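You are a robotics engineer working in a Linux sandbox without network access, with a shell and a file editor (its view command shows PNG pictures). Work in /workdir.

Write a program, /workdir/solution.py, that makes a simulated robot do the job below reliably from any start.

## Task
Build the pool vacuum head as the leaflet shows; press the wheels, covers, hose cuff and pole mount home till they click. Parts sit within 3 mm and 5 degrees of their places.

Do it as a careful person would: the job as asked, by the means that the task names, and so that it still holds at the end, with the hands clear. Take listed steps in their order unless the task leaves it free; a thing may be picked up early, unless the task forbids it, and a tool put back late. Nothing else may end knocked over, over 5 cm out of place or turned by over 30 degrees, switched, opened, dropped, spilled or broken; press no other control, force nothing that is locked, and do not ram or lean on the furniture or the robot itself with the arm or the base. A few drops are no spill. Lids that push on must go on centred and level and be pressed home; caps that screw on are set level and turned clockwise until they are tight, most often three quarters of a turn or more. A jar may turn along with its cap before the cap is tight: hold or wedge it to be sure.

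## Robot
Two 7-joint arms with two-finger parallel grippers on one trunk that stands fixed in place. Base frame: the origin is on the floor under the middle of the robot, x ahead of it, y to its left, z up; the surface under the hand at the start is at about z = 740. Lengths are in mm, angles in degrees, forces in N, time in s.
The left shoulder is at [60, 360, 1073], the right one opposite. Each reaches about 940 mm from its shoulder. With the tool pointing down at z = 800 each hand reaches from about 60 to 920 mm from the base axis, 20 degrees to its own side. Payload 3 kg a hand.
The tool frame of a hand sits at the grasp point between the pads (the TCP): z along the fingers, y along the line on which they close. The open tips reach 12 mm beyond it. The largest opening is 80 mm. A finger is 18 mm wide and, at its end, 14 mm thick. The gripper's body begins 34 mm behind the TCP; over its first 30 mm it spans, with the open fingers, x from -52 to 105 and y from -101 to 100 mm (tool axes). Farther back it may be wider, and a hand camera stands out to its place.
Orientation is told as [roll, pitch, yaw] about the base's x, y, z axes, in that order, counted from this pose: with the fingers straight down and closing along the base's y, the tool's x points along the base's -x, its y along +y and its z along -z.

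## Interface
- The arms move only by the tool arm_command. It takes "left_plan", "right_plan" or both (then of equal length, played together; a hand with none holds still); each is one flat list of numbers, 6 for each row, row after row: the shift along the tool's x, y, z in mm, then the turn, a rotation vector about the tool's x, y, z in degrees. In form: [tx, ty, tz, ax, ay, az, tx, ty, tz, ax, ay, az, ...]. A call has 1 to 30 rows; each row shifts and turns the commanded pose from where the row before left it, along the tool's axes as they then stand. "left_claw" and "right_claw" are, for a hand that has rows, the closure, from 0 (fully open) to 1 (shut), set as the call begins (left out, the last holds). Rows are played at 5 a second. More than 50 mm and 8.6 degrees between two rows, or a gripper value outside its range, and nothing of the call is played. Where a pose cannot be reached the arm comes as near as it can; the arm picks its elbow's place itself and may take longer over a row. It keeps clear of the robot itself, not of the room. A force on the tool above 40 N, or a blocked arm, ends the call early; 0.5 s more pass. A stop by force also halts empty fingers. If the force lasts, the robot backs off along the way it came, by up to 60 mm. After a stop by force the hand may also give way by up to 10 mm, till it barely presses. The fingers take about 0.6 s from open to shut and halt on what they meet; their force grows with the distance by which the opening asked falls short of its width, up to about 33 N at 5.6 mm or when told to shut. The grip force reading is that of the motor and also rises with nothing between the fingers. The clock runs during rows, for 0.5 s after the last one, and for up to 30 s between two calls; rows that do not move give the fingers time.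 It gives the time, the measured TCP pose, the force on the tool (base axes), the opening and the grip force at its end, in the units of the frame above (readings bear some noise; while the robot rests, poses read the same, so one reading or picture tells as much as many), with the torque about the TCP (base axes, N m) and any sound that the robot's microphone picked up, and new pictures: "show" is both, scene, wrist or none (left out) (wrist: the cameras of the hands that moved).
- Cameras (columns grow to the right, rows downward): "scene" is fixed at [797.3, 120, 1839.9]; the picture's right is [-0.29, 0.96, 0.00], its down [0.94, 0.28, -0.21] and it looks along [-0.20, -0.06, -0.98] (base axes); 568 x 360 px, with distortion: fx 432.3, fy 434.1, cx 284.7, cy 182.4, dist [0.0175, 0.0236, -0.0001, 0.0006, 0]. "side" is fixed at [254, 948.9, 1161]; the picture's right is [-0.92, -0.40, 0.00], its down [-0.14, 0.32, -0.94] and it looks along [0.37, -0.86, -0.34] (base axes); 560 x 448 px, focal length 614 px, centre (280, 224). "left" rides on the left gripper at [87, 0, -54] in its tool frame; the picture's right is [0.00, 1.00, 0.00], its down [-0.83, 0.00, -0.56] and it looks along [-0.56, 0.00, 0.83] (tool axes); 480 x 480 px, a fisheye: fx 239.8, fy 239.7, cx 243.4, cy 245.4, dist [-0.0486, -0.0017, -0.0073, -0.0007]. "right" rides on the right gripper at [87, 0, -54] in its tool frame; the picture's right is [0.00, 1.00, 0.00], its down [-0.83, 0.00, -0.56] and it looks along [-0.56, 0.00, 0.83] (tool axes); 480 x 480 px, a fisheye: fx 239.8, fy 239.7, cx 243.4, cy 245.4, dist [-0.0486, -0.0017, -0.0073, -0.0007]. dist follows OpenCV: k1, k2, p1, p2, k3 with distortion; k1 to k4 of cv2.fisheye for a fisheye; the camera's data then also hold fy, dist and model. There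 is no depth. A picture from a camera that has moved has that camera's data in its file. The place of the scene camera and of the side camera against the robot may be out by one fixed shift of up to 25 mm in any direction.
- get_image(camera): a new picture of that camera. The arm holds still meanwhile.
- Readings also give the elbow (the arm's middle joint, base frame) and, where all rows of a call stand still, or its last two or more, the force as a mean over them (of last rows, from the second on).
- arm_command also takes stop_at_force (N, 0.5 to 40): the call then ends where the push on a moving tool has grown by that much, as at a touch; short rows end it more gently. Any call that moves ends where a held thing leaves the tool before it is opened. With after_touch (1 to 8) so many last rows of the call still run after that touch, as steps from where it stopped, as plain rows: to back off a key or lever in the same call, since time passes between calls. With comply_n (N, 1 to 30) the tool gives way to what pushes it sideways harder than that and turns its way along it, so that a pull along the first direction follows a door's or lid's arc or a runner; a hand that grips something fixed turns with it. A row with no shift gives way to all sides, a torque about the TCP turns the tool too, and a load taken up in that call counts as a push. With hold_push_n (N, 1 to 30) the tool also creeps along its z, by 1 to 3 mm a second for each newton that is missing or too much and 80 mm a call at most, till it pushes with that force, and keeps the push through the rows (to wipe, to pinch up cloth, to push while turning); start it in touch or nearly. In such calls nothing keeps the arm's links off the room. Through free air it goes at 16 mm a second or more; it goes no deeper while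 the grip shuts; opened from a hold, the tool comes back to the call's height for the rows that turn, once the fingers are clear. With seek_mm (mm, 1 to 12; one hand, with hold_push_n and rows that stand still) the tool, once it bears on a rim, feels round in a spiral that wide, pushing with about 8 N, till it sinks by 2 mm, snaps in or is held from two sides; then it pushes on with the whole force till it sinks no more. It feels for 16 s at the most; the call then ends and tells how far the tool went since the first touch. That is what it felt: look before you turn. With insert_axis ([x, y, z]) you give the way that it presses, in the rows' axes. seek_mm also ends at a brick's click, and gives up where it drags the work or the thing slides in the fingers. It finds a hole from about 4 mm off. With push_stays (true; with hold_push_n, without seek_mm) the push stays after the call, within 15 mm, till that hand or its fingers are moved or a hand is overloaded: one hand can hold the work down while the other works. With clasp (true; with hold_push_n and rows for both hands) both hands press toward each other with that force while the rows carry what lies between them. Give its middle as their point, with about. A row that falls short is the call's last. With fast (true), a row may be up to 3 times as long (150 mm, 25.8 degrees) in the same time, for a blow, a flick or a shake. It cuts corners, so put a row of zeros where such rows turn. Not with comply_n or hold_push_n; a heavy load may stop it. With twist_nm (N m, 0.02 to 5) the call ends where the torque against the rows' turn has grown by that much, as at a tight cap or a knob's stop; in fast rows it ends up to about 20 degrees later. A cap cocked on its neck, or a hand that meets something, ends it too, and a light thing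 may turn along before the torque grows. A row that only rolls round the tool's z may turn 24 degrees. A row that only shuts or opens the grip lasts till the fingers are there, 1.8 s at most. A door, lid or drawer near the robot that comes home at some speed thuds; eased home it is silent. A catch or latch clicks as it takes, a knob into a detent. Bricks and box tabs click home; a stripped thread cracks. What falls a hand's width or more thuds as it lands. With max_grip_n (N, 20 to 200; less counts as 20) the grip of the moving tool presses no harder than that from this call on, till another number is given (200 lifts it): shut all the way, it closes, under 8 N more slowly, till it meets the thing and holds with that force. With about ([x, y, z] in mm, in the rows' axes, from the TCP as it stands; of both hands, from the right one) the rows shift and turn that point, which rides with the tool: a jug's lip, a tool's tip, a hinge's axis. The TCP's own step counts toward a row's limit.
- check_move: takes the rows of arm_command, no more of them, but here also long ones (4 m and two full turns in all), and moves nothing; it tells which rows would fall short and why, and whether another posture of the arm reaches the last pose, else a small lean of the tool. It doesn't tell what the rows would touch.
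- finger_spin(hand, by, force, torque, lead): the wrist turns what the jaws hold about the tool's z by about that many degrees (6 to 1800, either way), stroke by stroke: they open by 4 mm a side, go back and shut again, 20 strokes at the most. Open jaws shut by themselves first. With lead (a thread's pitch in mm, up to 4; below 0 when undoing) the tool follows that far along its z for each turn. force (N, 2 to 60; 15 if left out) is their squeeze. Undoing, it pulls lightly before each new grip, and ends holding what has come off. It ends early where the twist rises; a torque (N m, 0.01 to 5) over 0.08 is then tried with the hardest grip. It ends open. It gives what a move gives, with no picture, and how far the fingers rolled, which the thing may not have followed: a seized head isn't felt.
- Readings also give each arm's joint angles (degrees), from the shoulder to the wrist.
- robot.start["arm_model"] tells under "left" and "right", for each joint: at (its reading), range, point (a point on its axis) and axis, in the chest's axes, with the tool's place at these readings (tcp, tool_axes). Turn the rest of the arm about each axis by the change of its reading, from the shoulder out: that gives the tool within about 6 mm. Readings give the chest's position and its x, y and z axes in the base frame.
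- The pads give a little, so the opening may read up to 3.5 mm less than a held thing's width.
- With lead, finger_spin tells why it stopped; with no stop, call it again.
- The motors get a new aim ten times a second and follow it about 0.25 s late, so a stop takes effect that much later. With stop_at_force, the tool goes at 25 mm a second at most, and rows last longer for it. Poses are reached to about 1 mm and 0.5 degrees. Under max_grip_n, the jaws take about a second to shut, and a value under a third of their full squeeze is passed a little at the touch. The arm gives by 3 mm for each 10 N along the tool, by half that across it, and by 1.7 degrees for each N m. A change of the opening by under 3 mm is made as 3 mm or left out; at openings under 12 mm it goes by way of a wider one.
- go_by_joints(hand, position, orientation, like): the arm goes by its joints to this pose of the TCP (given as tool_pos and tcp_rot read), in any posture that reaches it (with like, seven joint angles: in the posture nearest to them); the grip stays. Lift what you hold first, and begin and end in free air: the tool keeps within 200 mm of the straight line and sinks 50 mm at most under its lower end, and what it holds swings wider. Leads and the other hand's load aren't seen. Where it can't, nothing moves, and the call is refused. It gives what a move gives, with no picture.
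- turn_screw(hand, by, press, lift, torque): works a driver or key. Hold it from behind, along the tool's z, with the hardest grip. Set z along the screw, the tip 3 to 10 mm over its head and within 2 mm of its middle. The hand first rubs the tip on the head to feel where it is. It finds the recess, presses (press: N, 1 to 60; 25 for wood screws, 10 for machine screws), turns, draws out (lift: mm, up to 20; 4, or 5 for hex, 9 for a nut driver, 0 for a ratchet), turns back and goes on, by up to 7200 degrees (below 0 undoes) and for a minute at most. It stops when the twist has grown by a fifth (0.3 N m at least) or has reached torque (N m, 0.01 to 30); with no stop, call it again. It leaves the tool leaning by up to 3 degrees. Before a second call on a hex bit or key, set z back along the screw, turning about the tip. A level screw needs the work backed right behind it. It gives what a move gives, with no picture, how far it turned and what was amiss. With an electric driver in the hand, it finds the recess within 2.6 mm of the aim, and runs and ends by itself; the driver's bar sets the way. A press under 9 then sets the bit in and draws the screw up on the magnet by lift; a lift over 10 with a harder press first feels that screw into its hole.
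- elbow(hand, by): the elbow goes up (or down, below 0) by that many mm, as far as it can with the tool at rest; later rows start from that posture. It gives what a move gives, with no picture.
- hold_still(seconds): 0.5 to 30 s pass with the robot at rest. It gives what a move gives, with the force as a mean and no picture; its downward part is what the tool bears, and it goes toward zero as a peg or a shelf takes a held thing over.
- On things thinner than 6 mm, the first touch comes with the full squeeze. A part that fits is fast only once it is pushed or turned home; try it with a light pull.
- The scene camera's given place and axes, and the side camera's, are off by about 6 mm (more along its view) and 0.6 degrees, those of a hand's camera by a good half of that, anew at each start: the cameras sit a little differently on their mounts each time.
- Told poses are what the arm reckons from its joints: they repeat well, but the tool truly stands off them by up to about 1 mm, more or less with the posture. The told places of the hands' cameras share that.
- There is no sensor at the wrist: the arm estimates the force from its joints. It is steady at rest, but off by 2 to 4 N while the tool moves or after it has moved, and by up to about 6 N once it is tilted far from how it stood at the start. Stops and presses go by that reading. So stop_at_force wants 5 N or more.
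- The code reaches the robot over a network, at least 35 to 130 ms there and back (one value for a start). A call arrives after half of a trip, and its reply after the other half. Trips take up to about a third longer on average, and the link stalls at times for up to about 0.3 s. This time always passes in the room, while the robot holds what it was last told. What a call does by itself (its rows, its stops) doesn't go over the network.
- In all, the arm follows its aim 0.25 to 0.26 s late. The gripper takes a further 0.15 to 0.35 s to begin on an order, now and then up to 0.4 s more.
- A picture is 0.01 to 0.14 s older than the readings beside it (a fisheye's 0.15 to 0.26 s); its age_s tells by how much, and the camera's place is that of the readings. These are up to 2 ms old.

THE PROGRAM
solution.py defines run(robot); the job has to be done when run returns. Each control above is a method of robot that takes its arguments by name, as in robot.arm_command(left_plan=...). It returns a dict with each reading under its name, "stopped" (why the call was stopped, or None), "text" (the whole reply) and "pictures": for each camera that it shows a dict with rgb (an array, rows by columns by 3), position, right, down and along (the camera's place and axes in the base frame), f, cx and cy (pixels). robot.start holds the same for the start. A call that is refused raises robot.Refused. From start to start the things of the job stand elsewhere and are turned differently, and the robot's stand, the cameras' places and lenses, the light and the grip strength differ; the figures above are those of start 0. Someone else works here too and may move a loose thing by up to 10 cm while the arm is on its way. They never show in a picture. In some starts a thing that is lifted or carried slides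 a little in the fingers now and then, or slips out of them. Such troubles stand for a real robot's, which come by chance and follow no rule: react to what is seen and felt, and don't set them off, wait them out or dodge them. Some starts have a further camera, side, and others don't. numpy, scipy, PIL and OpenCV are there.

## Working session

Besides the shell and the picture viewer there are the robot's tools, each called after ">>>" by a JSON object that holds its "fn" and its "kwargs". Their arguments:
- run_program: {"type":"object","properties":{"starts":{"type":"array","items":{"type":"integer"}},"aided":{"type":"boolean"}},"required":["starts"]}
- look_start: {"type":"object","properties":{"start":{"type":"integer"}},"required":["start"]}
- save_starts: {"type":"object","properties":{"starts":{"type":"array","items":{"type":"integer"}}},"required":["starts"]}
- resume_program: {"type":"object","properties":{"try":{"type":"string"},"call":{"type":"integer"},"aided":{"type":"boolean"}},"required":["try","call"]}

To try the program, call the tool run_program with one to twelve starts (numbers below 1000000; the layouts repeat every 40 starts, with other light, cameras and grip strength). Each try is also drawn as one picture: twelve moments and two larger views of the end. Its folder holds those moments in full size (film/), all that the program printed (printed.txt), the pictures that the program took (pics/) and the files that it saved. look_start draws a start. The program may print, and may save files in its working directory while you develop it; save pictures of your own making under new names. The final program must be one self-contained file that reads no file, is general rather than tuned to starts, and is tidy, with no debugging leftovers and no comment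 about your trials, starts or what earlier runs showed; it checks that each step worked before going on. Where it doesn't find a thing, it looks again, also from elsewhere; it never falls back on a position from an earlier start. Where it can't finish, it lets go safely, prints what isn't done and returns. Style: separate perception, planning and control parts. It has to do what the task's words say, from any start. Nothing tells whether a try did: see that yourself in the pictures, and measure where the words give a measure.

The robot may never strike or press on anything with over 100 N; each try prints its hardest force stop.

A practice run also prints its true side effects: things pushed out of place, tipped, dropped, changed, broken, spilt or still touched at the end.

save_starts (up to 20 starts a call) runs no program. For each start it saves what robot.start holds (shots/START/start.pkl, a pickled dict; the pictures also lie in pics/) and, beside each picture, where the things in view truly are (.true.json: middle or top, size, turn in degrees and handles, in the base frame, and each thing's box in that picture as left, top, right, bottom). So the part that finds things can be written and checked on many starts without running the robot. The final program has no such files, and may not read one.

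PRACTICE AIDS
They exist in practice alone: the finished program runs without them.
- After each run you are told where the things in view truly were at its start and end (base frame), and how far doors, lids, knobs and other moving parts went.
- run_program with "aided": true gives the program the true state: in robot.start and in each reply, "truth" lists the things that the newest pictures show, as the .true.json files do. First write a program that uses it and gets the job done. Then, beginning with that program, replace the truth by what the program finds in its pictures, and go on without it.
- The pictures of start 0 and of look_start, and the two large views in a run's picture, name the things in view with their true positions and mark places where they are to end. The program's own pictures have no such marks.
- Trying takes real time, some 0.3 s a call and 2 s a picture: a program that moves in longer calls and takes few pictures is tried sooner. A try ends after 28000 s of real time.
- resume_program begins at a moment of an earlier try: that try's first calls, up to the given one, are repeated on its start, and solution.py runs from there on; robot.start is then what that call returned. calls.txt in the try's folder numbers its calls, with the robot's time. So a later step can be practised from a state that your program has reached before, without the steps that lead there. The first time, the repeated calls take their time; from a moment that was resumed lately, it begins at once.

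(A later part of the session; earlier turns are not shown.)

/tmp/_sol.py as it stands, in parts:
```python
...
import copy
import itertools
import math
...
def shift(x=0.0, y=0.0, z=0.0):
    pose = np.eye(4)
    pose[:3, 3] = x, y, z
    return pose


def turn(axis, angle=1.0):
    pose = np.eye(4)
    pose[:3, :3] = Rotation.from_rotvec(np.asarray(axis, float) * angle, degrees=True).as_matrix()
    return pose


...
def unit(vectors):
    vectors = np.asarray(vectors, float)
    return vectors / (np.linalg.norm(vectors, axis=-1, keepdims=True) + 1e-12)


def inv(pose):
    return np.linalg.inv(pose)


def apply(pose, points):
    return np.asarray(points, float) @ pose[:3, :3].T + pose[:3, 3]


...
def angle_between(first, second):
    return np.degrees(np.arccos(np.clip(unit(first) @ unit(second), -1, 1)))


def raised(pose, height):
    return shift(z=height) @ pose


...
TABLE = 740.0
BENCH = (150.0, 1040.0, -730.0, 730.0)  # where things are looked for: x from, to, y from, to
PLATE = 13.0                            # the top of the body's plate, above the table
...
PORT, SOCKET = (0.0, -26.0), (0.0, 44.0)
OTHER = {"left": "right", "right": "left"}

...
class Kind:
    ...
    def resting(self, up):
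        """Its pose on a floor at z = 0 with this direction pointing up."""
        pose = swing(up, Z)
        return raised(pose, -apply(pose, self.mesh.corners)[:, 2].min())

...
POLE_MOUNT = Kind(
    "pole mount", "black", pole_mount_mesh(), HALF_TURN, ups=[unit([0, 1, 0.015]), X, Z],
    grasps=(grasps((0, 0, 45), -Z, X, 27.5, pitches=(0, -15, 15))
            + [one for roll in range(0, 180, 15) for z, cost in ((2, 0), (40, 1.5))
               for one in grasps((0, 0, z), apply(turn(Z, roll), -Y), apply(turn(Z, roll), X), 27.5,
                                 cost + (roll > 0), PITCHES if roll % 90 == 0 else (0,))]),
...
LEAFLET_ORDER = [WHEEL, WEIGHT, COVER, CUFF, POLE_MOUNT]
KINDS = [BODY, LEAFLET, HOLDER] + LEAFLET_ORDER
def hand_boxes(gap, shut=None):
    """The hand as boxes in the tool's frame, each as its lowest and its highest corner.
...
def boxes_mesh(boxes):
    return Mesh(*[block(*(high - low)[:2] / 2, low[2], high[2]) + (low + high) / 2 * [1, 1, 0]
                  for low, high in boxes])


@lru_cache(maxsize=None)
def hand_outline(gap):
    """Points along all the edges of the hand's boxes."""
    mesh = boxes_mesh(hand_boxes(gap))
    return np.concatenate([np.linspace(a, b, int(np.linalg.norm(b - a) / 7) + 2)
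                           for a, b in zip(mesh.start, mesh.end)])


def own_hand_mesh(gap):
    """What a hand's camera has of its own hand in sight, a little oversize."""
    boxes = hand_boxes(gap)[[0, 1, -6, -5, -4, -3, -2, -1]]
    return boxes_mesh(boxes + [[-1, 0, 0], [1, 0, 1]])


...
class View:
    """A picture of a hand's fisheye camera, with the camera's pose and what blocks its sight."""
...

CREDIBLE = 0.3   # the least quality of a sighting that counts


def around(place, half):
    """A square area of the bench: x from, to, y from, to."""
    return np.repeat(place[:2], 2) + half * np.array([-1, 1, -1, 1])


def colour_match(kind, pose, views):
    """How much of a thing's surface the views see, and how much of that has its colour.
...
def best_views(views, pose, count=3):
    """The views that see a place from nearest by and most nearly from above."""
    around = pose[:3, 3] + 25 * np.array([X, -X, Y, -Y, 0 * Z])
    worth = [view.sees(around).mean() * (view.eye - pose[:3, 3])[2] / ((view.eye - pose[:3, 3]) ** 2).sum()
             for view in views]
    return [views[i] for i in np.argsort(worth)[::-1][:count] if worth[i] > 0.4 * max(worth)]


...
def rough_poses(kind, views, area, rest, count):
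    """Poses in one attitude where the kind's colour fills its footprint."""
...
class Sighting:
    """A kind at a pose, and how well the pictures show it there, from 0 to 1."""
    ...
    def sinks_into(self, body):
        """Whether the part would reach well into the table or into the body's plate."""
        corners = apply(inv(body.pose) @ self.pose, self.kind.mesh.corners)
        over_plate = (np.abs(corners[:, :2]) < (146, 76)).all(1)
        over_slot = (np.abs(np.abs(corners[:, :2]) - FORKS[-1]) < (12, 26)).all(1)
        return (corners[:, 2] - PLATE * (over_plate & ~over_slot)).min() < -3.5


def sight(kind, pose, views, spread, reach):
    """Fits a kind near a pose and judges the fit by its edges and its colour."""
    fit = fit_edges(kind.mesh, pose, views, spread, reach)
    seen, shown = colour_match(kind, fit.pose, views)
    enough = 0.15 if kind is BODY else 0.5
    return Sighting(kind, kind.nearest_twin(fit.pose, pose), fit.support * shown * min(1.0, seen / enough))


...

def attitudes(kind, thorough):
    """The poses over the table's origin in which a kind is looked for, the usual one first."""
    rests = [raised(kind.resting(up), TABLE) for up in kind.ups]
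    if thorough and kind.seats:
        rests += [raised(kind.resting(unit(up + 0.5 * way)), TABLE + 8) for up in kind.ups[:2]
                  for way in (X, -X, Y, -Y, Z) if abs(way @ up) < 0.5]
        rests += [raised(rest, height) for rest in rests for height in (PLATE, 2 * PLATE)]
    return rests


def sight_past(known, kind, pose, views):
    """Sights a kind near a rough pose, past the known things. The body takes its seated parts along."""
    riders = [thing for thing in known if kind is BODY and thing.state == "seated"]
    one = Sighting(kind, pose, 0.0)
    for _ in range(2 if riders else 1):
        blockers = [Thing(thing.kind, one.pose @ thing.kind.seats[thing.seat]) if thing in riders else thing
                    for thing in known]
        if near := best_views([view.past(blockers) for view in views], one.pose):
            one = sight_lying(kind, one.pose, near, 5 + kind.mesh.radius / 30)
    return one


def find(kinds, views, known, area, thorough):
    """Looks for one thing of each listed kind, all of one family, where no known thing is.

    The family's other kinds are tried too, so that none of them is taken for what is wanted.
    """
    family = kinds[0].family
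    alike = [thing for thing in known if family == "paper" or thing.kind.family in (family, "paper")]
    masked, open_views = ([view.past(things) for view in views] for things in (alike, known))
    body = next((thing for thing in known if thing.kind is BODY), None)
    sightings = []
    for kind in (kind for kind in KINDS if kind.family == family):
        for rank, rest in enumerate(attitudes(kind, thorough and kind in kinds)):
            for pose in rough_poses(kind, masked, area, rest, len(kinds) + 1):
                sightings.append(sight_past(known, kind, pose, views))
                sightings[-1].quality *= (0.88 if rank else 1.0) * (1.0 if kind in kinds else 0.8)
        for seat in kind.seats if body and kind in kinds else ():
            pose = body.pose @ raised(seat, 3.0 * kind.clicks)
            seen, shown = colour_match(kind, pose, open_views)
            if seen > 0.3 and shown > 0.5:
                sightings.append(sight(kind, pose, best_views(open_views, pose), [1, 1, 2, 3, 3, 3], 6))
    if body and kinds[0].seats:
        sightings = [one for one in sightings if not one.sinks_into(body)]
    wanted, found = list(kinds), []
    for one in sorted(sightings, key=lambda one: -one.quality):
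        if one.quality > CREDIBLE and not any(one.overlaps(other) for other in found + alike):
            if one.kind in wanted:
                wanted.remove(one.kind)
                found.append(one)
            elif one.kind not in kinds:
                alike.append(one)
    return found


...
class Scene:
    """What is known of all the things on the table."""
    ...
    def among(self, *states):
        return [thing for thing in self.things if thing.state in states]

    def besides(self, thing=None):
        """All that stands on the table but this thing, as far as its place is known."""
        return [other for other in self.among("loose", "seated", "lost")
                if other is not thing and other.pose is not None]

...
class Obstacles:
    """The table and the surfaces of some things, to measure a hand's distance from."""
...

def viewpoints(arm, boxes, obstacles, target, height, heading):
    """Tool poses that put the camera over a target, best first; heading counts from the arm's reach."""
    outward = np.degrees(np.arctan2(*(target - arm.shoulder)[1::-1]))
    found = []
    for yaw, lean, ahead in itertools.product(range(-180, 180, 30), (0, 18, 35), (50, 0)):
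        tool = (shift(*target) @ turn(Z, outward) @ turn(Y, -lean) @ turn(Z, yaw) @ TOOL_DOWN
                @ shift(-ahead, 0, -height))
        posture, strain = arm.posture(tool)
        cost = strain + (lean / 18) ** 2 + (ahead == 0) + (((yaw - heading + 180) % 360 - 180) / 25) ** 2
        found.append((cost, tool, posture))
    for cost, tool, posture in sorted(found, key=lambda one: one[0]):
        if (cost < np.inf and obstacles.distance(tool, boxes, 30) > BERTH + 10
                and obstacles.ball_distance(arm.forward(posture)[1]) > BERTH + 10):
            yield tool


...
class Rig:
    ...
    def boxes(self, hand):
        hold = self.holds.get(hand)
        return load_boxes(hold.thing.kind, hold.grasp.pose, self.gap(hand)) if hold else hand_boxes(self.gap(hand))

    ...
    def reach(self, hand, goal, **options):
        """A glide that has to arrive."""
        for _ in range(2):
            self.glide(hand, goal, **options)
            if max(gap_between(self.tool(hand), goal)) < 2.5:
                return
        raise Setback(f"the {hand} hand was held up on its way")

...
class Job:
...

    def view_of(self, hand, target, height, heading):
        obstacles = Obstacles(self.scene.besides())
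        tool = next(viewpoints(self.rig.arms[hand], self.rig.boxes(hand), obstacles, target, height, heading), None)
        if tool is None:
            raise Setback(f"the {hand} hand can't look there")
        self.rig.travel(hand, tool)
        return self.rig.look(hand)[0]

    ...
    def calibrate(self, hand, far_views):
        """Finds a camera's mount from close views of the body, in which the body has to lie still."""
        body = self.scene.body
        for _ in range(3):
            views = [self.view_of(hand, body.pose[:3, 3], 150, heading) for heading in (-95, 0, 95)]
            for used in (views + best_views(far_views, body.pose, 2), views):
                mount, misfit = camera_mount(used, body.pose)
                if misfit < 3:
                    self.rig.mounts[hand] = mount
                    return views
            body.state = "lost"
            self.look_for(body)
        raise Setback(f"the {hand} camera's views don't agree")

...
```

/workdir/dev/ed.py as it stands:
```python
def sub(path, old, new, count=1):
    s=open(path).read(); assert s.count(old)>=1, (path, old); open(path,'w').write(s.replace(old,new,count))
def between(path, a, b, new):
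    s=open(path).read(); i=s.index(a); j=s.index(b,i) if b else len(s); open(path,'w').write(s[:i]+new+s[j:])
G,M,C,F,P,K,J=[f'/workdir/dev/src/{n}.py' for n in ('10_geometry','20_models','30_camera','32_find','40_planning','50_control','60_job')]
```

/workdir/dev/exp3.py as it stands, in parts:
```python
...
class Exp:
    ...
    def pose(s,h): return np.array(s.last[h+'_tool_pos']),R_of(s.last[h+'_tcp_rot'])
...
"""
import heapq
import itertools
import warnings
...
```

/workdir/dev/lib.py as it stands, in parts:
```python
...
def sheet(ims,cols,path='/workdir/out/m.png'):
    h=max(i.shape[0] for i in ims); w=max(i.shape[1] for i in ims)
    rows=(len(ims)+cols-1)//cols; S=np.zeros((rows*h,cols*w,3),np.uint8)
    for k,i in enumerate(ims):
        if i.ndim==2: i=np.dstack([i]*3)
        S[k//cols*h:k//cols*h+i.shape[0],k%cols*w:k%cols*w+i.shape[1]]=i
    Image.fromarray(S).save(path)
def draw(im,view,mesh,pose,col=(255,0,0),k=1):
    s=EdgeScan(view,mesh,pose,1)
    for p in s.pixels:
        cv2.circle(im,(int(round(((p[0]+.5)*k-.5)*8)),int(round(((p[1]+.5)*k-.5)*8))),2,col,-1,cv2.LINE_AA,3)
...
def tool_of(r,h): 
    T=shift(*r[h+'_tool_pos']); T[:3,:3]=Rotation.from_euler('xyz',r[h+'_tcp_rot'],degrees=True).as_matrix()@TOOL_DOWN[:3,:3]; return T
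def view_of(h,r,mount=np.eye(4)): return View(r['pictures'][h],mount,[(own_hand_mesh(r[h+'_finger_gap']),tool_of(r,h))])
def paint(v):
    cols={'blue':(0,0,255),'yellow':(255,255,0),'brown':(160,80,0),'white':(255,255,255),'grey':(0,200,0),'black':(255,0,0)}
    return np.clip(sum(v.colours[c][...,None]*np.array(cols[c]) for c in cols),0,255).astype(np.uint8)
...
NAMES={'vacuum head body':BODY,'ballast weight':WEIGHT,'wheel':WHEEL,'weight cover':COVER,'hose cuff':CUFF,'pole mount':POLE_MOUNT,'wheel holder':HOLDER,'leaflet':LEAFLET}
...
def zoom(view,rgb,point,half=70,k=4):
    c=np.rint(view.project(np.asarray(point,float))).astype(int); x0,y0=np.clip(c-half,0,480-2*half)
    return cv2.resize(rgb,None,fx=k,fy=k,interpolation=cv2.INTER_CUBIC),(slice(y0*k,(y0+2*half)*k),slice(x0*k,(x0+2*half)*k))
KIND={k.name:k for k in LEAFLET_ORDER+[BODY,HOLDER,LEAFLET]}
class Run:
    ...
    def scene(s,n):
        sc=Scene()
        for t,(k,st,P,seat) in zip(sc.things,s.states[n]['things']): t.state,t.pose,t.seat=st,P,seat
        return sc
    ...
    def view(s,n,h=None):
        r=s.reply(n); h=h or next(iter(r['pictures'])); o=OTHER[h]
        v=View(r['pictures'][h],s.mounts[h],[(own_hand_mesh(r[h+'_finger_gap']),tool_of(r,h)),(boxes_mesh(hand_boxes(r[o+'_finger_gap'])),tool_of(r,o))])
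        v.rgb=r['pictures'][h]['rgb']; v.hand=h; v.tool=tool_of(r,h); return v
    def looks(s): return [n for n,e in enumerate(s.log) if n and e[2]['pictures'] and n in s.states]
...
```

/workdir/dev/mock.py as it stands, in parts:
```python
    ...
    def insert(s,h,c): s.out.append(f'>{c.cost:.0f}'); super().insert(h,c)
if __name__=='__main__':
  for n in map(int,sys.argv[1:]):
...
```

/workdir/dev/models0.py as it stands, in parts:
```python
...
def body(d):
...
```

View /workdir/out/m.png

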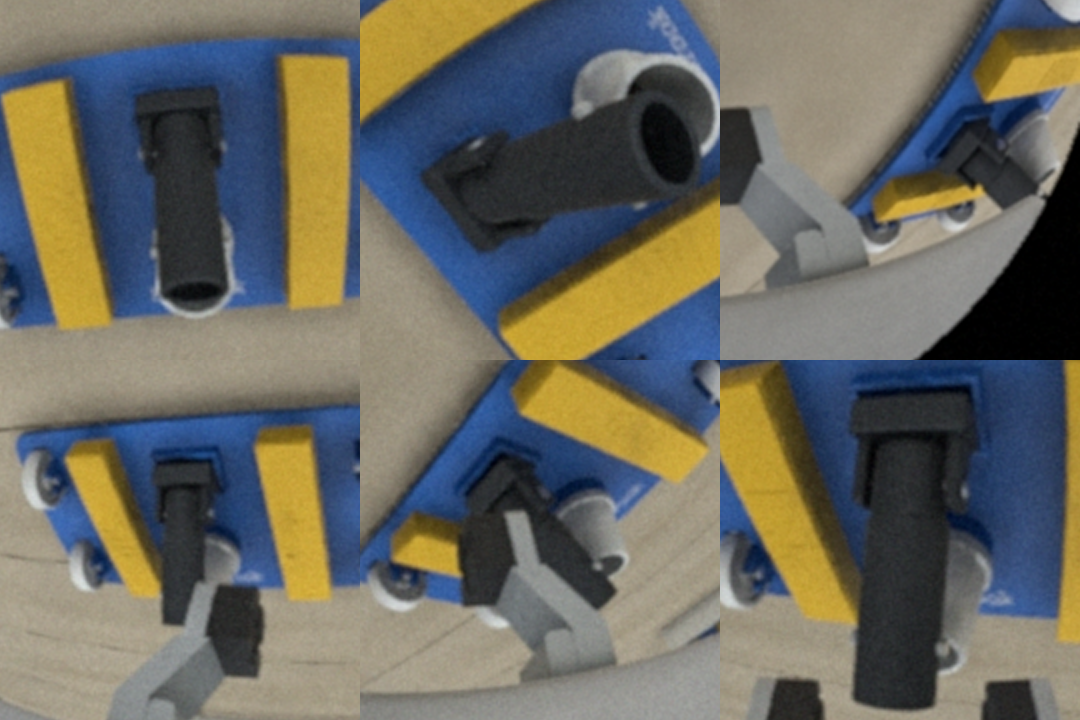

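```bash
cd /workdir/dev; cat t5.py | head -50; echo ------; cat t6.py | head -40; echo; for d in ../runs/01[345]_start*; do echo $(basename $d) $(grep -c LOOKFOR $d/trace.txt) $(ls $d/states.pkl 2>/dev/null); done
```

```text
from lib import *
f=open('/workdir/runs/010_start1/log.pkl','rb'); n=-1
while True:
    e=pickle.load(f)
    if not isinstance(e[2],str): n+=1
    if n==0: print(np.array(e[2]['arm_model']['left']['range']))
    if 541<=n<=552 and e[0]=='go_by_joints':
        print(n,np.round(e[1]['position']),np.round(e[1]['orientation']),np.round(e[1]['like']), e[2] if isinstance(e[2],str) else np.round(e[2]['left_joint angles']))
    if n>552: break
------
from lib import *
R=Run('010_start1'); 
for ns in ((254,),(254,256),(254,256,258)):
    sc=R.scene(252); t=sc.among('lost')[0]; t0=time.time(); sc.search([R.view(n) for n in ns],[t],around(t.pose[:3,3],200),len(ns)>1); print(t.state,pose_step(t.pose).round(1),time.time()-t0)
R=Run('010_start2')
for n,h in ((470,'left'),(476,'left'),(489,'right'),(414,'right'),(270,'right'),(103,'left'),(446,'right')):
    sc=R.scene(n-1); t=sc.among('held')[0]; g,a=R.states[n-1]['holds'][h]; H=Hold(t,Grasp(g,20),a); H.anchor=a=H.squared(a); v=R.view(n,h); t0=time.time()
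    print(n,H.see(v.tool,[v]),pose_step(inv(a)@H.grasp.pose).round(1),pose_step(inv(a)@R.states[n]['holds'][h][0]).round(1),round(time.time()-t0,1))

013_start20 41
013_start39 23
013_start46 24
013_start5 71
013_start7 58
013_start9 36
014_start48 2
014_start50 30
014_start52 24
014_start53 2
014_start54 24
014_start55 37
015_start48 0
015_start53 9
015_start55 0
015_start58 1
015_start61 1
015_start63 5
```

```bash
cd /workdir/dev; cat > mkcases.py <<'E'
from lib import *
import re
cases=[]
for d in sorted(sum((glob.glob(f'/workdir/runs/{p}_start*') for p in sys.argv[1:]),[])):
    name=os.path.basename(d); R=Run(name); lines=open(d+'/trace.txt').read().split('\n'); seen=[]; start=None
    for l in lines:
        m=re.match(r'\s*[\d.]+ #(\d+)\s+LOOKFOR (.*)',l)
        if m: start,kind=int(m.group(1)),m.group(2).strip(); continue
        m=re.match(r'\s*[\d.]+ #(\d+)\s+find (.*?) \d+ thorough',l)
        if not m or start is None or kind=='body': continue
        n=int(m.group(1)); ns=[k for k in R.looks() if start<k<=n]
        if len(ns)<2: continue
        if len(ns)>3 or start not in R.states: start=None; continue
        sc=R.scene(ns[-1]-1 if ns[-1]-1 in R.states else start); K=KIND[kind]
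        lost=[t for t in sc.among('lost') if t.kind is K and t.pose is not None]
        tr=R.log[ns[-1]][2].get('truth') or []; tr=tr['things'] if isinstance(tr,dict) else tr
        known=[t for t in sc.things if t.kind is K and t.state in('loose','seated','held')]
        un=[t for t in tr if NAMES[t['name']] is K and all(np.linalg.norm(k.pose[:3,3]-t['centre'])>9 for k in known)]
        place=np.mean([R.view(k).eye for k in ns],0) if not lost else lost[0].pose[:3,3]
        un=[t for t in un if np.abs(np.array(t['centre'][:2])-place[:2]).max()<150]
        start=None
        if len(un)!=1 or not lost: continue
        t=un[0]
        if any(k==kind and np.linalg.norm(np.subtract(c,t['centre']))<6 for k,c in seen): continue
        seen.append((kind,t['centre']))
        cases.append(dict(run=name,ns=ns,kind=kind,truth=t,place=place,things=[(x.kind.name,x.state,x.pose,x.seat) for x in sc.things],mounts=R.mounts,replies=[R.log[k][2] for k in ns]))
pickle.dump(cases,open('/workdir/dev/cases.pkl','wb')); print(len(cases))
E
python mkcases.py 013 014 015
cat > bench.py <<'E'
from lib import *
cases=pickle.load(open('/workdir/dev/cases.pkl','rb'))
def load(c):
    sc=Scene()
    for t,(k,st,P,seat) in zip(sc.things,c['things']): t.state,t.pose,t.seat=st,P,seat
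    vs=[]
    for r in c['replies']:
        r=dict(r); r['pictures']={h:dict(p,rgb=cv2.imdecode(p['rgb'],1)) for h,p in r['pictures'].items()}
        h=next(iter(r['pictures'])); o=OTHER[h]
        v=View(r['pictures'][h],c['mounts'][h],[(own_hand_mesh(r[h+'_finger_gap']),tool_of(r,h)),(boxes_mesh(hand_boxes(r[o+'_finger_gap'])),tool_of(r,o))]); v.rgb=r['pictures'][h]['rgb']; vs.append(v)
    return sc,vs
def one(i):
    c=cases[i]; sc,vs=load(c); K=KIND[c['kind']]; t0=time.process_time()
    f=find([K],vs,sc.among('loose','seated','held'),np.clip(around(c['place'],200),np.repeat(BENCH[::2],2),np.repeat(BENCH[1::2],2)),True); t=c['truth']
    if not f: return i,K.name,None,t.get('tilt'),0,0,time.process_time()-t0,t['centre'][2]
    P=f[0].pose; tilt=angle_between(P[:3,2],Z)
    return i,K.name,np.linalg.norm(P[:3,3]-t['centre']),t.get('tilt'),tilt,f[0].quality,time.process_time()-t0,t['centre'][2]
if __name__=='__main__':
    from multiprocessing import Pool
    ids=[int(a) for a in sys.argv[1:]] or range(len(cases))
    with Pool(2) as p: res=p.map(one,ids,1)
    for k in KIND:
        rs=[r for r in res if r[1]==k]
        if rs: print(k,len(rs),'ok',sum(r[2] is not None and r[2]<3.5 for r in rs),'q ok',np.round(np.percentile([r[5] for r in rs if r[2] is not None and r[2]<3.5] or [0],[0,25,50]),2),'time %.0f'%np.mean([r[6] for r in rs]))
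    for i,k,e,tt,t,q,s,z in res:
        if e is None or e>=3.5: print('  ',i,k,'none' if e is None else f'err {e:.0f} q{q:.2f} tilt {t:.0f}','true tilt',tt,'z',z)
E
export OMP_NUM_THREADS=1 OPENBLAS_NUM_THREADS=1; time python bench.py
```

```text
63
wheel 19 ok 16 q ok [0.59 0.67 0.69] time 10
weight 24 ok 19 q ok [0.54 0.64 0.7 ] time 5
cover 12 ok 11 q ok [0.65 0.74 0.77] time 7
hose cuff 4 ok 4 q ok [0.54 0.6  0.7 ] time 12
pole mount 4 ok 3 q ok [0.45 0.6  0.75] time 6
   6 cover err 7 q0.36 tilt 150 true tilt 77 z 766.0
   12 weight err 5 q0.54 tilt 90 true tilt 89 z 769.0
   21 wheel none true tilt 70 z 755.0
   29 wheel none true tilt 107 z 755.0
   31 wheel err 15 q0.32 tilt 28 true tilt 107 z 755.0
   32 weight err 5 q0.69 tilt 97 true tilt 20 z 764.0
   39 weight err 4 q0.57 tilt 79 true tilt 20 z 764.0
   40 weight err 4 q0.51 tilt 69 true tilt 90 z 762.0
   55 weight err 10 q0.44 tilt 85 true tilt 90 z 749.0
   57 pole mount err 272 q0.35 tilt 88 true tilt 37 z 801.0
real	4m2.057s
user	7m53.367s
sys	0m0.483s
```

```bash
cd /workdir/dev; cat > t.py <<'E'
from bench import *
ims=[]
for i in (6,21,29,31,55,32):
    c=cases[i]; sc,vs=load(c); print(i,c['run'],c['ns'],c['truth'])
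    for v in vs[:2]:
        im,sl=zoom(v,v.rgb,c['truth']['centre'],60,2); ims.append(im[sl])
sheet(ims,4)
E
python t.py
```

```text
6 013_start20 [477, 479] {'name': 'weight cover', 'centre': [549.0, 189.0, 766.0], 'size': [33.0, 142.0, 21.0], 'yaw': 0.0, 'tilt': 77, 'foot_top_z': [740.0, 791.0]}
21 013_start46 [238, 240] {'name': 'wheel', 'centre': [596.0, 87.0, 755.0], 'size': [29.0, 43.0, 43.0], 'yaw': 41.0, 'tilt': 70, 'foot_top_z': [730.0, 780.0]}
29 013_start5 [117, 119] {'name': 'wheel', 'centre': [572.0, -247.0, 755.0], 'size': [29.0, 43.0, 43.0], 'yaw': 50.0, 'tilt': 107, 'foot_top_z': [729.0, 780.0]}
31 013_start5 [246, 248] {'name': 'wheel', 'centre': [543.0, -281.0, 755.0], 'size': [29.0, 43.0, 43.0], 'yaw': 50.0, 'tilt': 107, 'foot_top_z': [729.0, 780.0]}
55 015_start53 [184, 186] {'name': 'ballast weight', 'centre': [701.0, 111.0, 749.0], 'size': [18.0, 60.0, 16.0], 'yaw': 73.0, 'tilt': 90, 'foot_top_z': [740.0, 758.0]}
32 013_start5 [779, 781] {'name': 'ballast weight', 'centre': [652.0, -28.0, 764.0], 'size': [18.0, 60.0, 16.0], 'yaw': 95.0, 'tilt': 20, 'foot_top_z': [753.0, 774.0]}
```

View /workdir/out/m.png

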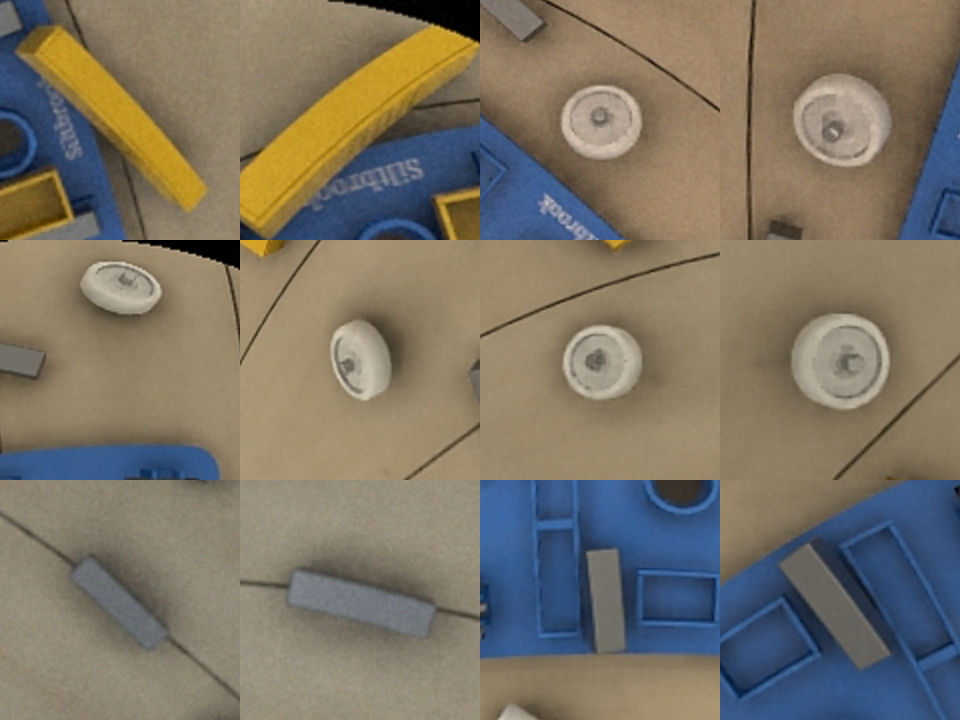

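```bash
cd /workdir/dev; cat > t.py <<'E'
from bench import *
import lib
ims=[]
old=lib.sight_past
def sp(known,kind,pose,views):
    r=old(known,kind,pose,views); allr.append((r.quality,kind.name,np.linalg.norm(pose[:3,3]-tc),np.linalg.norm(r.pose[:3,3]-tc),angle_between(r.pose[:3,2],Z),colour_match(kind,r.pose,views))); return r
lib.sight_past=sp
for i in (6,21,29,31,55,32):
    c=cases[i]; sc,vs=load(c); tc=np.array(c['truth']['centre']); allr=[]; r=one(i)
    print(i,len(allr),'near known',[(t.kind.name,t.state,np.round(t.pose[:3,3]-tc)) for t in sc.besides() if np.linalg.norm(t.pose[:3,3]-tc)<50])
    for a in sorted([a for a in allr if a[3]<25],reverse=True)[:4]: print('    q%.2f %s rough %.0f fit %.1f tilt %.0f'%a[:5],np.round(a[5],2))
    for v in vs[:2]:
        im,sl=zoom(v,paint(v),c['truth']['centre'],60,2); ims.append(im[sl])
sheet(ims,4)
E
python t.py
```

```text
6 36 near known []
    q0.95 cover rough 11 fit 10.3 tilt 90 [1.   0.98]
    q0.95 cover rough 6 fit 10.3 tilt 90 [1.   0.98]
    q0.94 cover rough 11 fit 10.2 tilt 90 [1.   0.98]
    q0.92 cover rough 6 fit 11.7 tilt 90 [1.   0.97]
21 178 near known [('wheel', 'lost', array([11., 18., -5.])), ('hose cuff', 'loose', array([-1.,  0., 18.]))]
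    q0.88 wheel rough 8 fit 0.7 tilt 0 [1.   0.98]
    q0.85 wheel rough 2 fit 0.7 tilt 0 [1.   0.99]
    q0.83 wheel rough 8 fit 0.8 tilt 0 [1.   0.98]
    q0.83 wheel rough 10 fit 0.4 tilt 22 [1.   0.99]
29 74 near known [('wheel', 'loose', array([4., 6., 7.]))]
    q0.75 wheel rough 15 fit 1.0 tilt 23 [1.   0.97]
    q0.74 wheel rough 10 fit 6.5 tilt 25 [1.   0.94]
    q0.74 wheel rough 10 fit 1.1 tilt 23 [1.   0.97]
    q0.73 wheel rough 2 fit 1.3 tilt 23 [1.   0.97]
31 140 near known [('wheel', 'loose', array([12., 13., -0.])), ('wheel', 'lost', array([12., 12., 23.]))]
    q0.77 wheel rough 22 fit 0.5 tilt 23 [1.   0.99]
    q0.77 wheel rough 10 fit 0.6 tilt 23 [1.   0.98]
    q0.77 wheel rough 22 fit 0.5 tilt 22 [1.   0.98]
    q0.77 wheel rough 9 fit 0.6 tilt 23 [1.   0.97]
55 51 near known [('weight', 'lost', array([9., 5., 1.]))]
    q0.50 weight rough 13 fit 10.3 tilt 85 [1.   0.86]
    q0.46 weight rough 2 fit 4.7 tilt 114 [1.   0.79]
    q0.46 weight rough 10 fit 4.8 tilt 65 [1.   0.78]
    q0.45 weight rough 10 fit 5.1 tilt 65 [1.   0.77]
32 70 near known [('weight', 'lost', array([ -6.,   4., -14.]))]
    q0.82 weight rough 6 fit 6.0 tilt 83 [1.   0.98]
    q0.81 weight rough 6 fit 5.9 tilt 97 [1.   0.96]
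    q0.79 weight rough 6 fit 6.7 tilt 92 [1.   0.98]
    q0.79 weight rough 4 fit 4.9 tilt 97 [1.   0.98]
```

View /workdir/out/m.png

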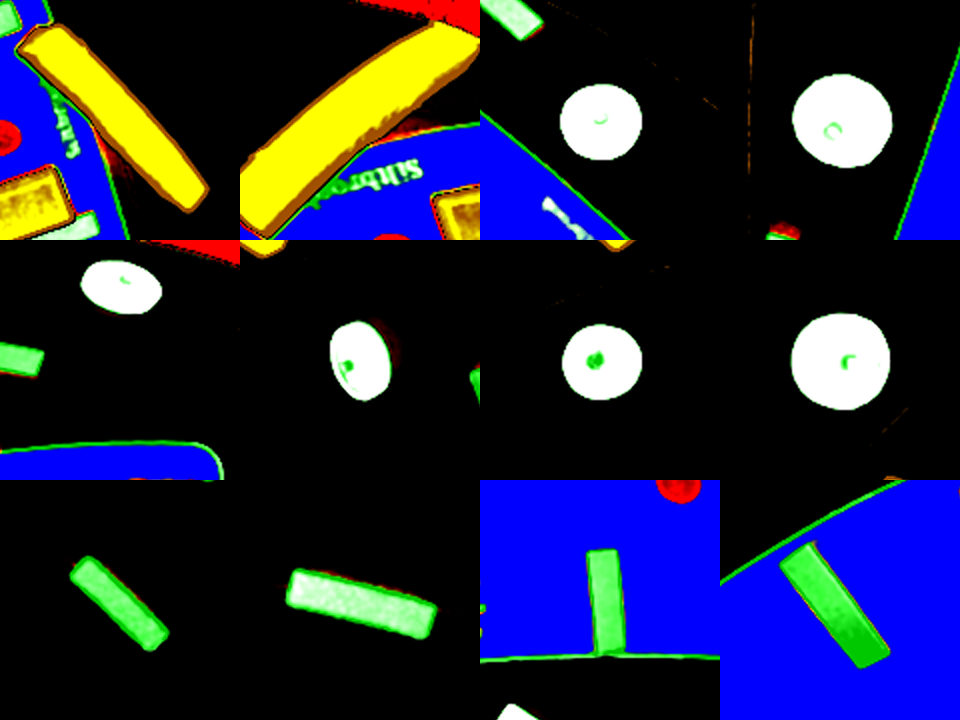

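```bash
cd /workdir/dev; cat > t.py <<'E'
from ed import *
between(F,'def attitudes(','def sight_past','''@lru_cache(maxsize=None)
def attitudes(kind, thorough):
    """The poses over the table's origin in which a kind is looked for, the usual one first."""
    ups, heights = list(kind.ups), [0]
    if thorough and kind.seats:
        heights += [PLATE, 2 * PLATE]
        for up in unit(sorted(itertools.product((0, 1, -1, 2, -2), repeat=3), key=np.count_nonzero)[1:]):
            if all(angle_between(twin[:3, :3] @ up, other) > 22 for twin in kind.turns for other in ups):
                ups.append(up)
    return [raised(kind.resting(up), TABLE + height) for up in ups for height in heights]


''')
sub(P,'''def viewpoints(arm, boxes, obstacles, target, height, heading):
    """Tool poses that put the camera over a target, best first; heading counts from the arm's reach."""''',
'''def viewpoints(arm, boxes, obstacles, target, height, heading, aside):
    """Tool poses that put the camera over a target, best first.

    heading counts from the arm's reach; aside is how far the camera should be off the target's vertical.
    """''')
sub(P,"for yaw, lean, ahead in itertools.product(range(-180, 180, 30), (0, 18, 35), (50, 0)):","for yaw, lean, off in itertools.product(range(-180, 180, 30), (0, 18, 35), (37, 87)):")
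sub(P,"@ shift(-ahead, 0, -height))","@ shift(off - CAMERA_X, 0, -height))")
sub(P,"(ahead == 0)","(off != aside)")
sub(M,'OTHER = {','CAMERA_X = 87.0                         # a hand\'s camera, from the tool\'s axis\nOTHER = {')
sub(J,'''    def view_of(self, hand, target, height, heading):
        obstacles = Obstacles(self.scene.besides())
        tool = next(viewpoints(self.rig.arms[hand], self.rig.boxes(hand), obstacles, target, height, heading), None)''',
'''    def view_of(self, hand, target, height, heading, aside=87):
        arm, obstacles = self.rig.arms[hand], Obstacles(self.scene.besides())
        tool = next(viewpoints(arm, self.rig.boxes(hand), obstacles, target, height, heading, aside), None)''')
sub(J,"150, heading) for heading in (-95, 0, 95)]","150, heading, 37) for heading in (-95, 0, 95)]")
E
python t.py; python - <<'E'
from lib import *
for k in LEAFLET_ORDER: print(k.name,len(attitudes(k,True))//3, np.round([angle_between(r[:3,2],Z) for r in attitudes(k,True)[::3]]))
E
export OMP_NUM_THREADS=1 OPENBLAS_NUM_THREADS=1; time python bench.py
```

```text
wheel 4 [ 0. 22. 90. 45.]
weight 8 [  0.  90.  90.  45.  45.  90.  55. 125.]
cover 14 [  0. 180.  90.  90.  45. 135.  45. 135.  90.  90.  55. 125.  55. 125.]
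hose cuff 6 [ 94.   0. 180.  45. 135.  71.]
pole mount 14 [ 89.  90.   0. 180.  45. 135.  45. 135.  90.  90.  55. 125.  55. 125.]
wheel 19 ok 16 q ok [0.59 0.67 0.69] time 4
weight 24 ok 19 q ok [0.54 0.63 0.67] time 5
cover 12 ok 10 q ok [0.65 0.75 0.78] time 9
hose cuff 4 ok 4 q ok [0.54 0.59 0.69] time 8
pole mount 4 ok 3 q ok [0.45 0.6  0.75] time 10
   6 cover err 37 q0.48 tilt 92 true tilt 77 z 766.0
   12 weight err 4 q0.52 tilt 91 true tilt 89 z 769.0
   21 wheel none true tilt 70 z 755.0
   29 wheel none true tilt 107 z 755.0
   31 wheel err 12 q0.35 tilt 40 true tilt 107 z 755.0
   32 weight err 5 q0.69 tilt 97 true tilt 20 z 764.0
   40 weight err 4 q0.53 tilt 68 true tilt 90 z 762.0
   44 weight err 7 q0.68 tilt 92 true tilt 20 z 764.0
   47 cover err 4 q0.70 tilt 47 true tilt 162 z 768.0
   55 weight err 10 q0.44 tilt 85 true tilt 90 z 749.0
   57 pole mount err 280 q0.37 tilt 62 true tilt 37 z 801.0
real	3m22.827s
user	6m34.993s
sys	0m0.655s
```

```bash
cd /workdir/dev; cat > t.py <<'E'
from bench import *
import lib
ims=[]
old=lib.sight_past
def sp(known,kind,pose,views):
    r=old(known,kind,pose,views); allr.append((r.quality,kind.name,np.linalg.norm(pose[:3,3]-tc),angle_between(pose[:3,2],Z),np.linalg.norm(r.pose[:3,3]-tc),angle_between(r.pose[:3,2],Z),colour_match(kind,r.pose,views),r.pose)); return r
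lib.sight_past=sp
for i in (57,):
    c=cases[i]; sc,vs=load(c); tc=np.array(c['truth']['centre']); allr=[]; r=one(i); print(c['truth'])
    near=sorted([a for a in allr if a[2]<35],key=lambda a:-a[0]); print(len(allr),len(near))
    for a in near[:14]: print('    q%.2f %s rough %.0f tilt %.0f fit %.1f tilt %.0f'%a[:6],np.round(a[6],2))
    B=sc.body.pose; P=shift(*tc)@(B*[1,1,1,0]+np.diag([0,0,0,1]))@turn(X,37)
    known=sc.among('loose','seated'); 
    for _ in range(2):
        o=old(known,POLE_MOUNT,P,vs); P=o.pose; print('from truth',o.quality,P[:3,3]-tc,angle_between(P[:3,2],Z),colour_match(POLE_MOUNT,P,vs),o.sinks_into(sc.body))
    for v in vs[:2]:
        im,sl=zoom(v,paint(v),tc,80,3); ims.append(im[sl]); im,sl=zoom(v,v.rgb,tc,80,3); draw(im,v,POLE_MOUNT.mesh,P,k=3); ims.append(im[sl])
sheet(ims,2)
E
python t.py
```

```text
{'name': 'pole mount', 'centre': [458.0, 98.0, 801.0], 'size': [40.0, 28.0, 100.0], 'yaw': 91.0, 'tilt': 37, 'foot_top_z': [753.0, 849.0]}
185 23
    q0.50 pole mount rough 13 tilt 45 fit 0.8 tilt 37 [1.   0.94]
    q0.31 pole mount rough 19 tilt 45 fit 21.1 tilt 53 [1.   0.88]
    q0.29 pole mount rough 19 tilt 45 fit 7.2 tilt 51 [1.   0.87]
    q0.28 pole mount rough 8 tilt 135 fit 4.5 tilt 128 [1.   0.91]
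    q0.27 pole mount rough 16 tilt 135 fit 16.9 tilt 127 [1.   0.81]
    q0.27 pole mount rough 19 tilt 135 fit 11.2 tilt 133 [1.   0.89]
    q0.25 pole mount rough 9 tilt 180 fit 7.0 tilt 175 [1.   0.77]
    q0.24 pole mount rough 13 tilt 45 fit 11.7 tilt 47 [1.   0.85]
    q0.19 pole mount rough 16 tilt 135 fit 13.6 tilt 135 [1.   0.72]
    q0.19 pole mount rough 9 tilt 180 fit 13.0 tilt 175 [1.   0.59]
    q0.18 pole mount rough 18 tilt 180 fit 21.1 tilt 171 [1.   0.52]
    q0.17 pole mount rough 16 tilt 180 fit 24.6 tilt 169 [1.   0.68]
    q0.16 pole mount rough 16 tilt 0 fit 19.9 tilt 13 [1.   0.58]
    q0.16 pole mount rough 16 tilt 180 fit 19.1 tilt 172 [1.   0.63]
from truth 0.5747725771712242 [0.47956946 0.74344207 0.1415893 ] 36.923516144252396 (np.float64(0.9999999999862548), np.float64(0.9136865937754993)) False
from truth 0.5729530386167088 [0.47953778 0.74083724 0.13150908] 36.925667127024624 (np.float64(0.9999999999862551), np.float64(0.9138496600314736)) False
```

View /workdir/out/m.png

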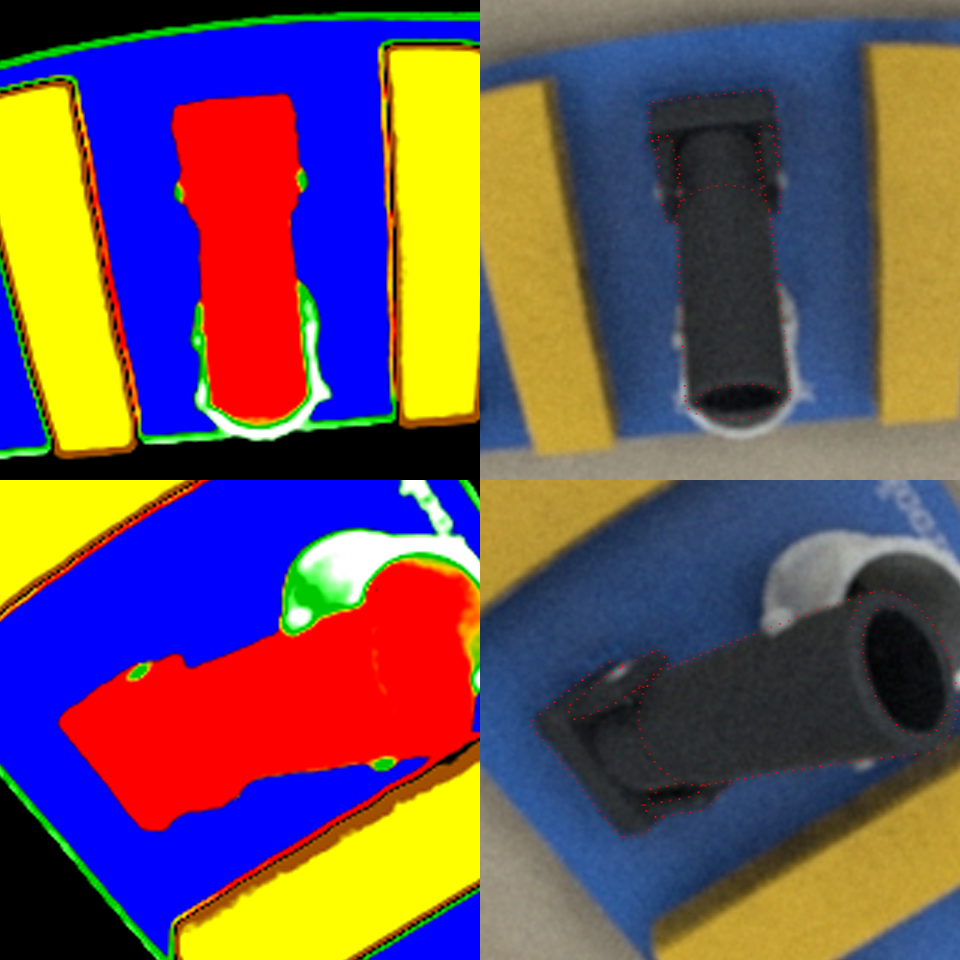

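```bash
cd /workdir/dev; cat > t.py <<'E'
from bench import *
import lib
old=Sighting.overlaps
def ov(s,o):
    r=old(s,o)
    if r and np.linalg.norm(s.pose[:3,3]-tc)<5: print('overlap',s.kind.name,s.quality,o.kind.name,getattr(o,'quality',None),o.pose[:3,3])
    return r
Sighting.overlaps=ov
old2=Sighting.sinks_into
def sk(s,b):
    r=old2(s,b)
    if np.linalg.norm(s.pose[:3,3]-tc)<5: print('sinks',r,s.kind.name,s.quality,apply(inv(b.pose)@s.pose,s.kind.mesh.corners)[:,2].min())
    return r
Sighting.sinks_into=sk
c=cases[57]; tc=np.array(c['truth']['centre']); print(one(57))
E
python t.py
```

```text
sinks True pole mount 0.4362350559157284 7.65865895253323
sinks False pole mount 0.24366214046412288 18.956773037850283
(57, 'pole mount', np.float64(279.80955337930425), 37, np.float64(61.81202622946283), np.float64(0.36790721834600976), 18.804670563, 801.0)
```

```bash
cd /workdir/dev; cat > t.py <<'E'
from ed import *
sub(F,'''        for up in unit(sorted(itertools.product((0, 1, -1, 2, -2), repeat=3), key=np.count_nonzero)[1:]):
            if all(angle_between(twin[:3, :3] @ up, other) > 22 for twin in kind.turns for other in ups):''',
'''        for up in unit([up for up in itertools.product((0, 1, -1, 2, -2), repeat=3) if np.abs(up).sum() in (1, 3)]):
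            if all(angle_between(twin[:3, :3] @ up, other) > 15 for twin in kind.turns for other in ups):''')
sub(F,'''def sight_past(''','''def look_alikes(pose):
    """Poses that are easily mistaken for this one: turned about the thing's axes, or higher up."""
    turned = [pose @ turn(axis, angle) for axis in (X, Y, Z) for angle in (-15, 15, -45, 45, 90, 180)]
    return turned + [raised(pose, height) for height in (-8, 0, 8, 16)]


def sight_past(''')
between(F,'''    sightings = []
    for kind in (kind''','''    if body and kinds[0].seats:''','''    sightings = []

    def try_poses(kind, poses, trust):
        for pose in poses:
            sightings.append(sight_past(known, kind, pose, views))
            sightings[-1].quality *= trust

    for kind in (kind for kind in KINDS if kind.family == family):
        for rank, rest in enumerate(attitudes(kind, thorough and kind in kinds)):
            try_poses(kind, rough_poses(kind, masked, area, rest, len(kinds) + 1),
                      (UNUSUAL if rank else 1.0) * (1.0 if kind in kinds else 0.8))
        for seat in kind.seats if body and kind in kinds else ():
            pose = body.pose @ raised(seat, 3.0 * kind.clicks)
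            seen, shown = colour_match(kind, pose, open_views)
            if seen > 0.3 and shown > 0.5:
                sightings.append(sight(kind, pose, best_views(open_views, pose), [1, 1, 2, 3, 3, 3], 6))
    if thorough and kinds[0].seats:
        for one in heapq.nlargest(2 + len(kinds), (one for one in sightings if one.kind in kinds), lambda one: one.quality):
            try_poses(one.kind, look_alikes(one.pose), UNUSUAL)
''')
sub(F,"CREDIBLE = 0.3   # the least quality of a sighting that counts\n","CREDIBLE = 0.3   # the least quality of a sighting that counts\nUNUSUAL = 0.88   # the quality of a sighting in an unusual attitude is scaled by this\n")
sub(G,"import itertools","import heapq\nimport itertools")
E
python t.py; python - <<'E'
from lib import *
for k in LEAFLET_ORDER: print(k.name,len(attitudes(k,True))//3, np.round([angle_between(r[:3,2],Z) for r in attitudes(k,True)[::3]]))
E
export OMP_NUM_THREADS=1 OPENBLAS_NUM_THREADS=1; time python bench.py
```

```text
wheel 4 [ 0. 22. 90. 63.]
weight 11 [  0.  90.  90.  27.  63.  27.  55. 125.  90.  63.  90.]
cover 20 [  0. 180.  90.  90.  27. 153.  63. 117.  27. 153.  55. 125.  55. 125.
  90.  90.  63. 117.  90.  90.]
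hose cuff 7 [ 94.   0. 180.  27. 153.  63. 117.]
pole mount 20 [ 89.  90.   0. 180.  27. 153.  63. 117.  27. 153.  55. 125.  55. 125.
  90.  90.  63. 117.  90.  90.]
wheel 19 ok 16 q ok [0.6  0.67 0.69] time 8
weight 24 ok 22 q ok [0.54 0.64 0.68] time 9
cover 12 ok 11 q ok [0.75 0.77 0.78] time 17
hose cuff 4 ok 4 q ok [0.54 0.61 0.7 ] time 12
pole mount 4 ok 3 q ok [0.54 0.65 0.75] time 18
   6 cover err 4 q0.74 tilt 77 true tilt 77 z 766.0
   21 wheel none true tilt 70 z 755.0
   29 wheel none true tilt 107 z 755.0
   31 wheel err 18 q0.34 tilt 57 true tilt 107 z 755.0
   32 weight err 5 q0.73 tilt 83 true tilt 20 z 764.0
   39 weight err 4 q0.57 tilt 79 true tilt 20 z 764.0
   57 pole mount err 343 q0.46 tilt 124 true tilt 37 z 801.0
real	6m1.357s
user	11m47.013s
sys	0m0.703s
```

```bash
cd /workdir/dev; cat > t.py <<'E'
from bench import *
import lib
ims=[]
old=lib.sight_past
def sp(known,kind,pose,views):
    r=old(known,kind,pose,views); allr.append(r); return r
lib.sight_past=sp
c=cases[57]; sc,vs=load(c); tc=np.array(c['truth']['centre']); allr=[]; r=one(57)
allr.sort(key=lambda o:-o.quality)
for o in allr[:8]: print(o.kind.name,'%.2f'%o.quality,np.round(o.pose[:3,3]),np.round(angle_between(o.pose[:3,2],Z)),o.sinks_into(sc.body))
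print([(round(o.quality,2),np.round(o.pose[:3,3]-tc),round(angle_between(o.pose[:3,2],Z))) for o in allr if np.linalg.norm(o.pose[:3,3]-tc)<30][:6])
for v in vs[:2]:
    im=v.rgb.copy()
    for o in allr[:6]: draw(im,v,o.kind.mesh,o.pose)
    ims.append(im)
sheet(ims,2)
E
python t.py
```

```text
pole mount 0.46 [ 212. -141.  793.] 124.0 False
pole mount 0.45 [ 214. -147.  795.] 124.0 False
pole mount 0.45 [ 214. -148.  795.] 124.0 False
pole mount 0.44 [ 213. -138.  794.] 115.0 False
pole mount 0.43 [ 218. -151.  797.] 56.0 False
pole mount 0.43 [ 213. -142.  794.] 124.0 False
pole mount 0.43 [ 219. -151.  798.] 56.0 False
pole mount 0.43 [ 224. -145.  802.] 55.0 False
[(np.float64(0.27), array([ -5.,  -0., -11.]), 30), (np.float64(0.24), array([-3.,  4.,  2.]), 148), (np.float64(0.24), array([-2.,  4.,  9.]), 31), (np.float64(0.23), array([  9.,   4., -12.]), 150), (np.float64(0.22), array([-2.,  7., -1.]), 175), (np.float64(0.22), array([ -9.,   2., -11.]), 38)]
```

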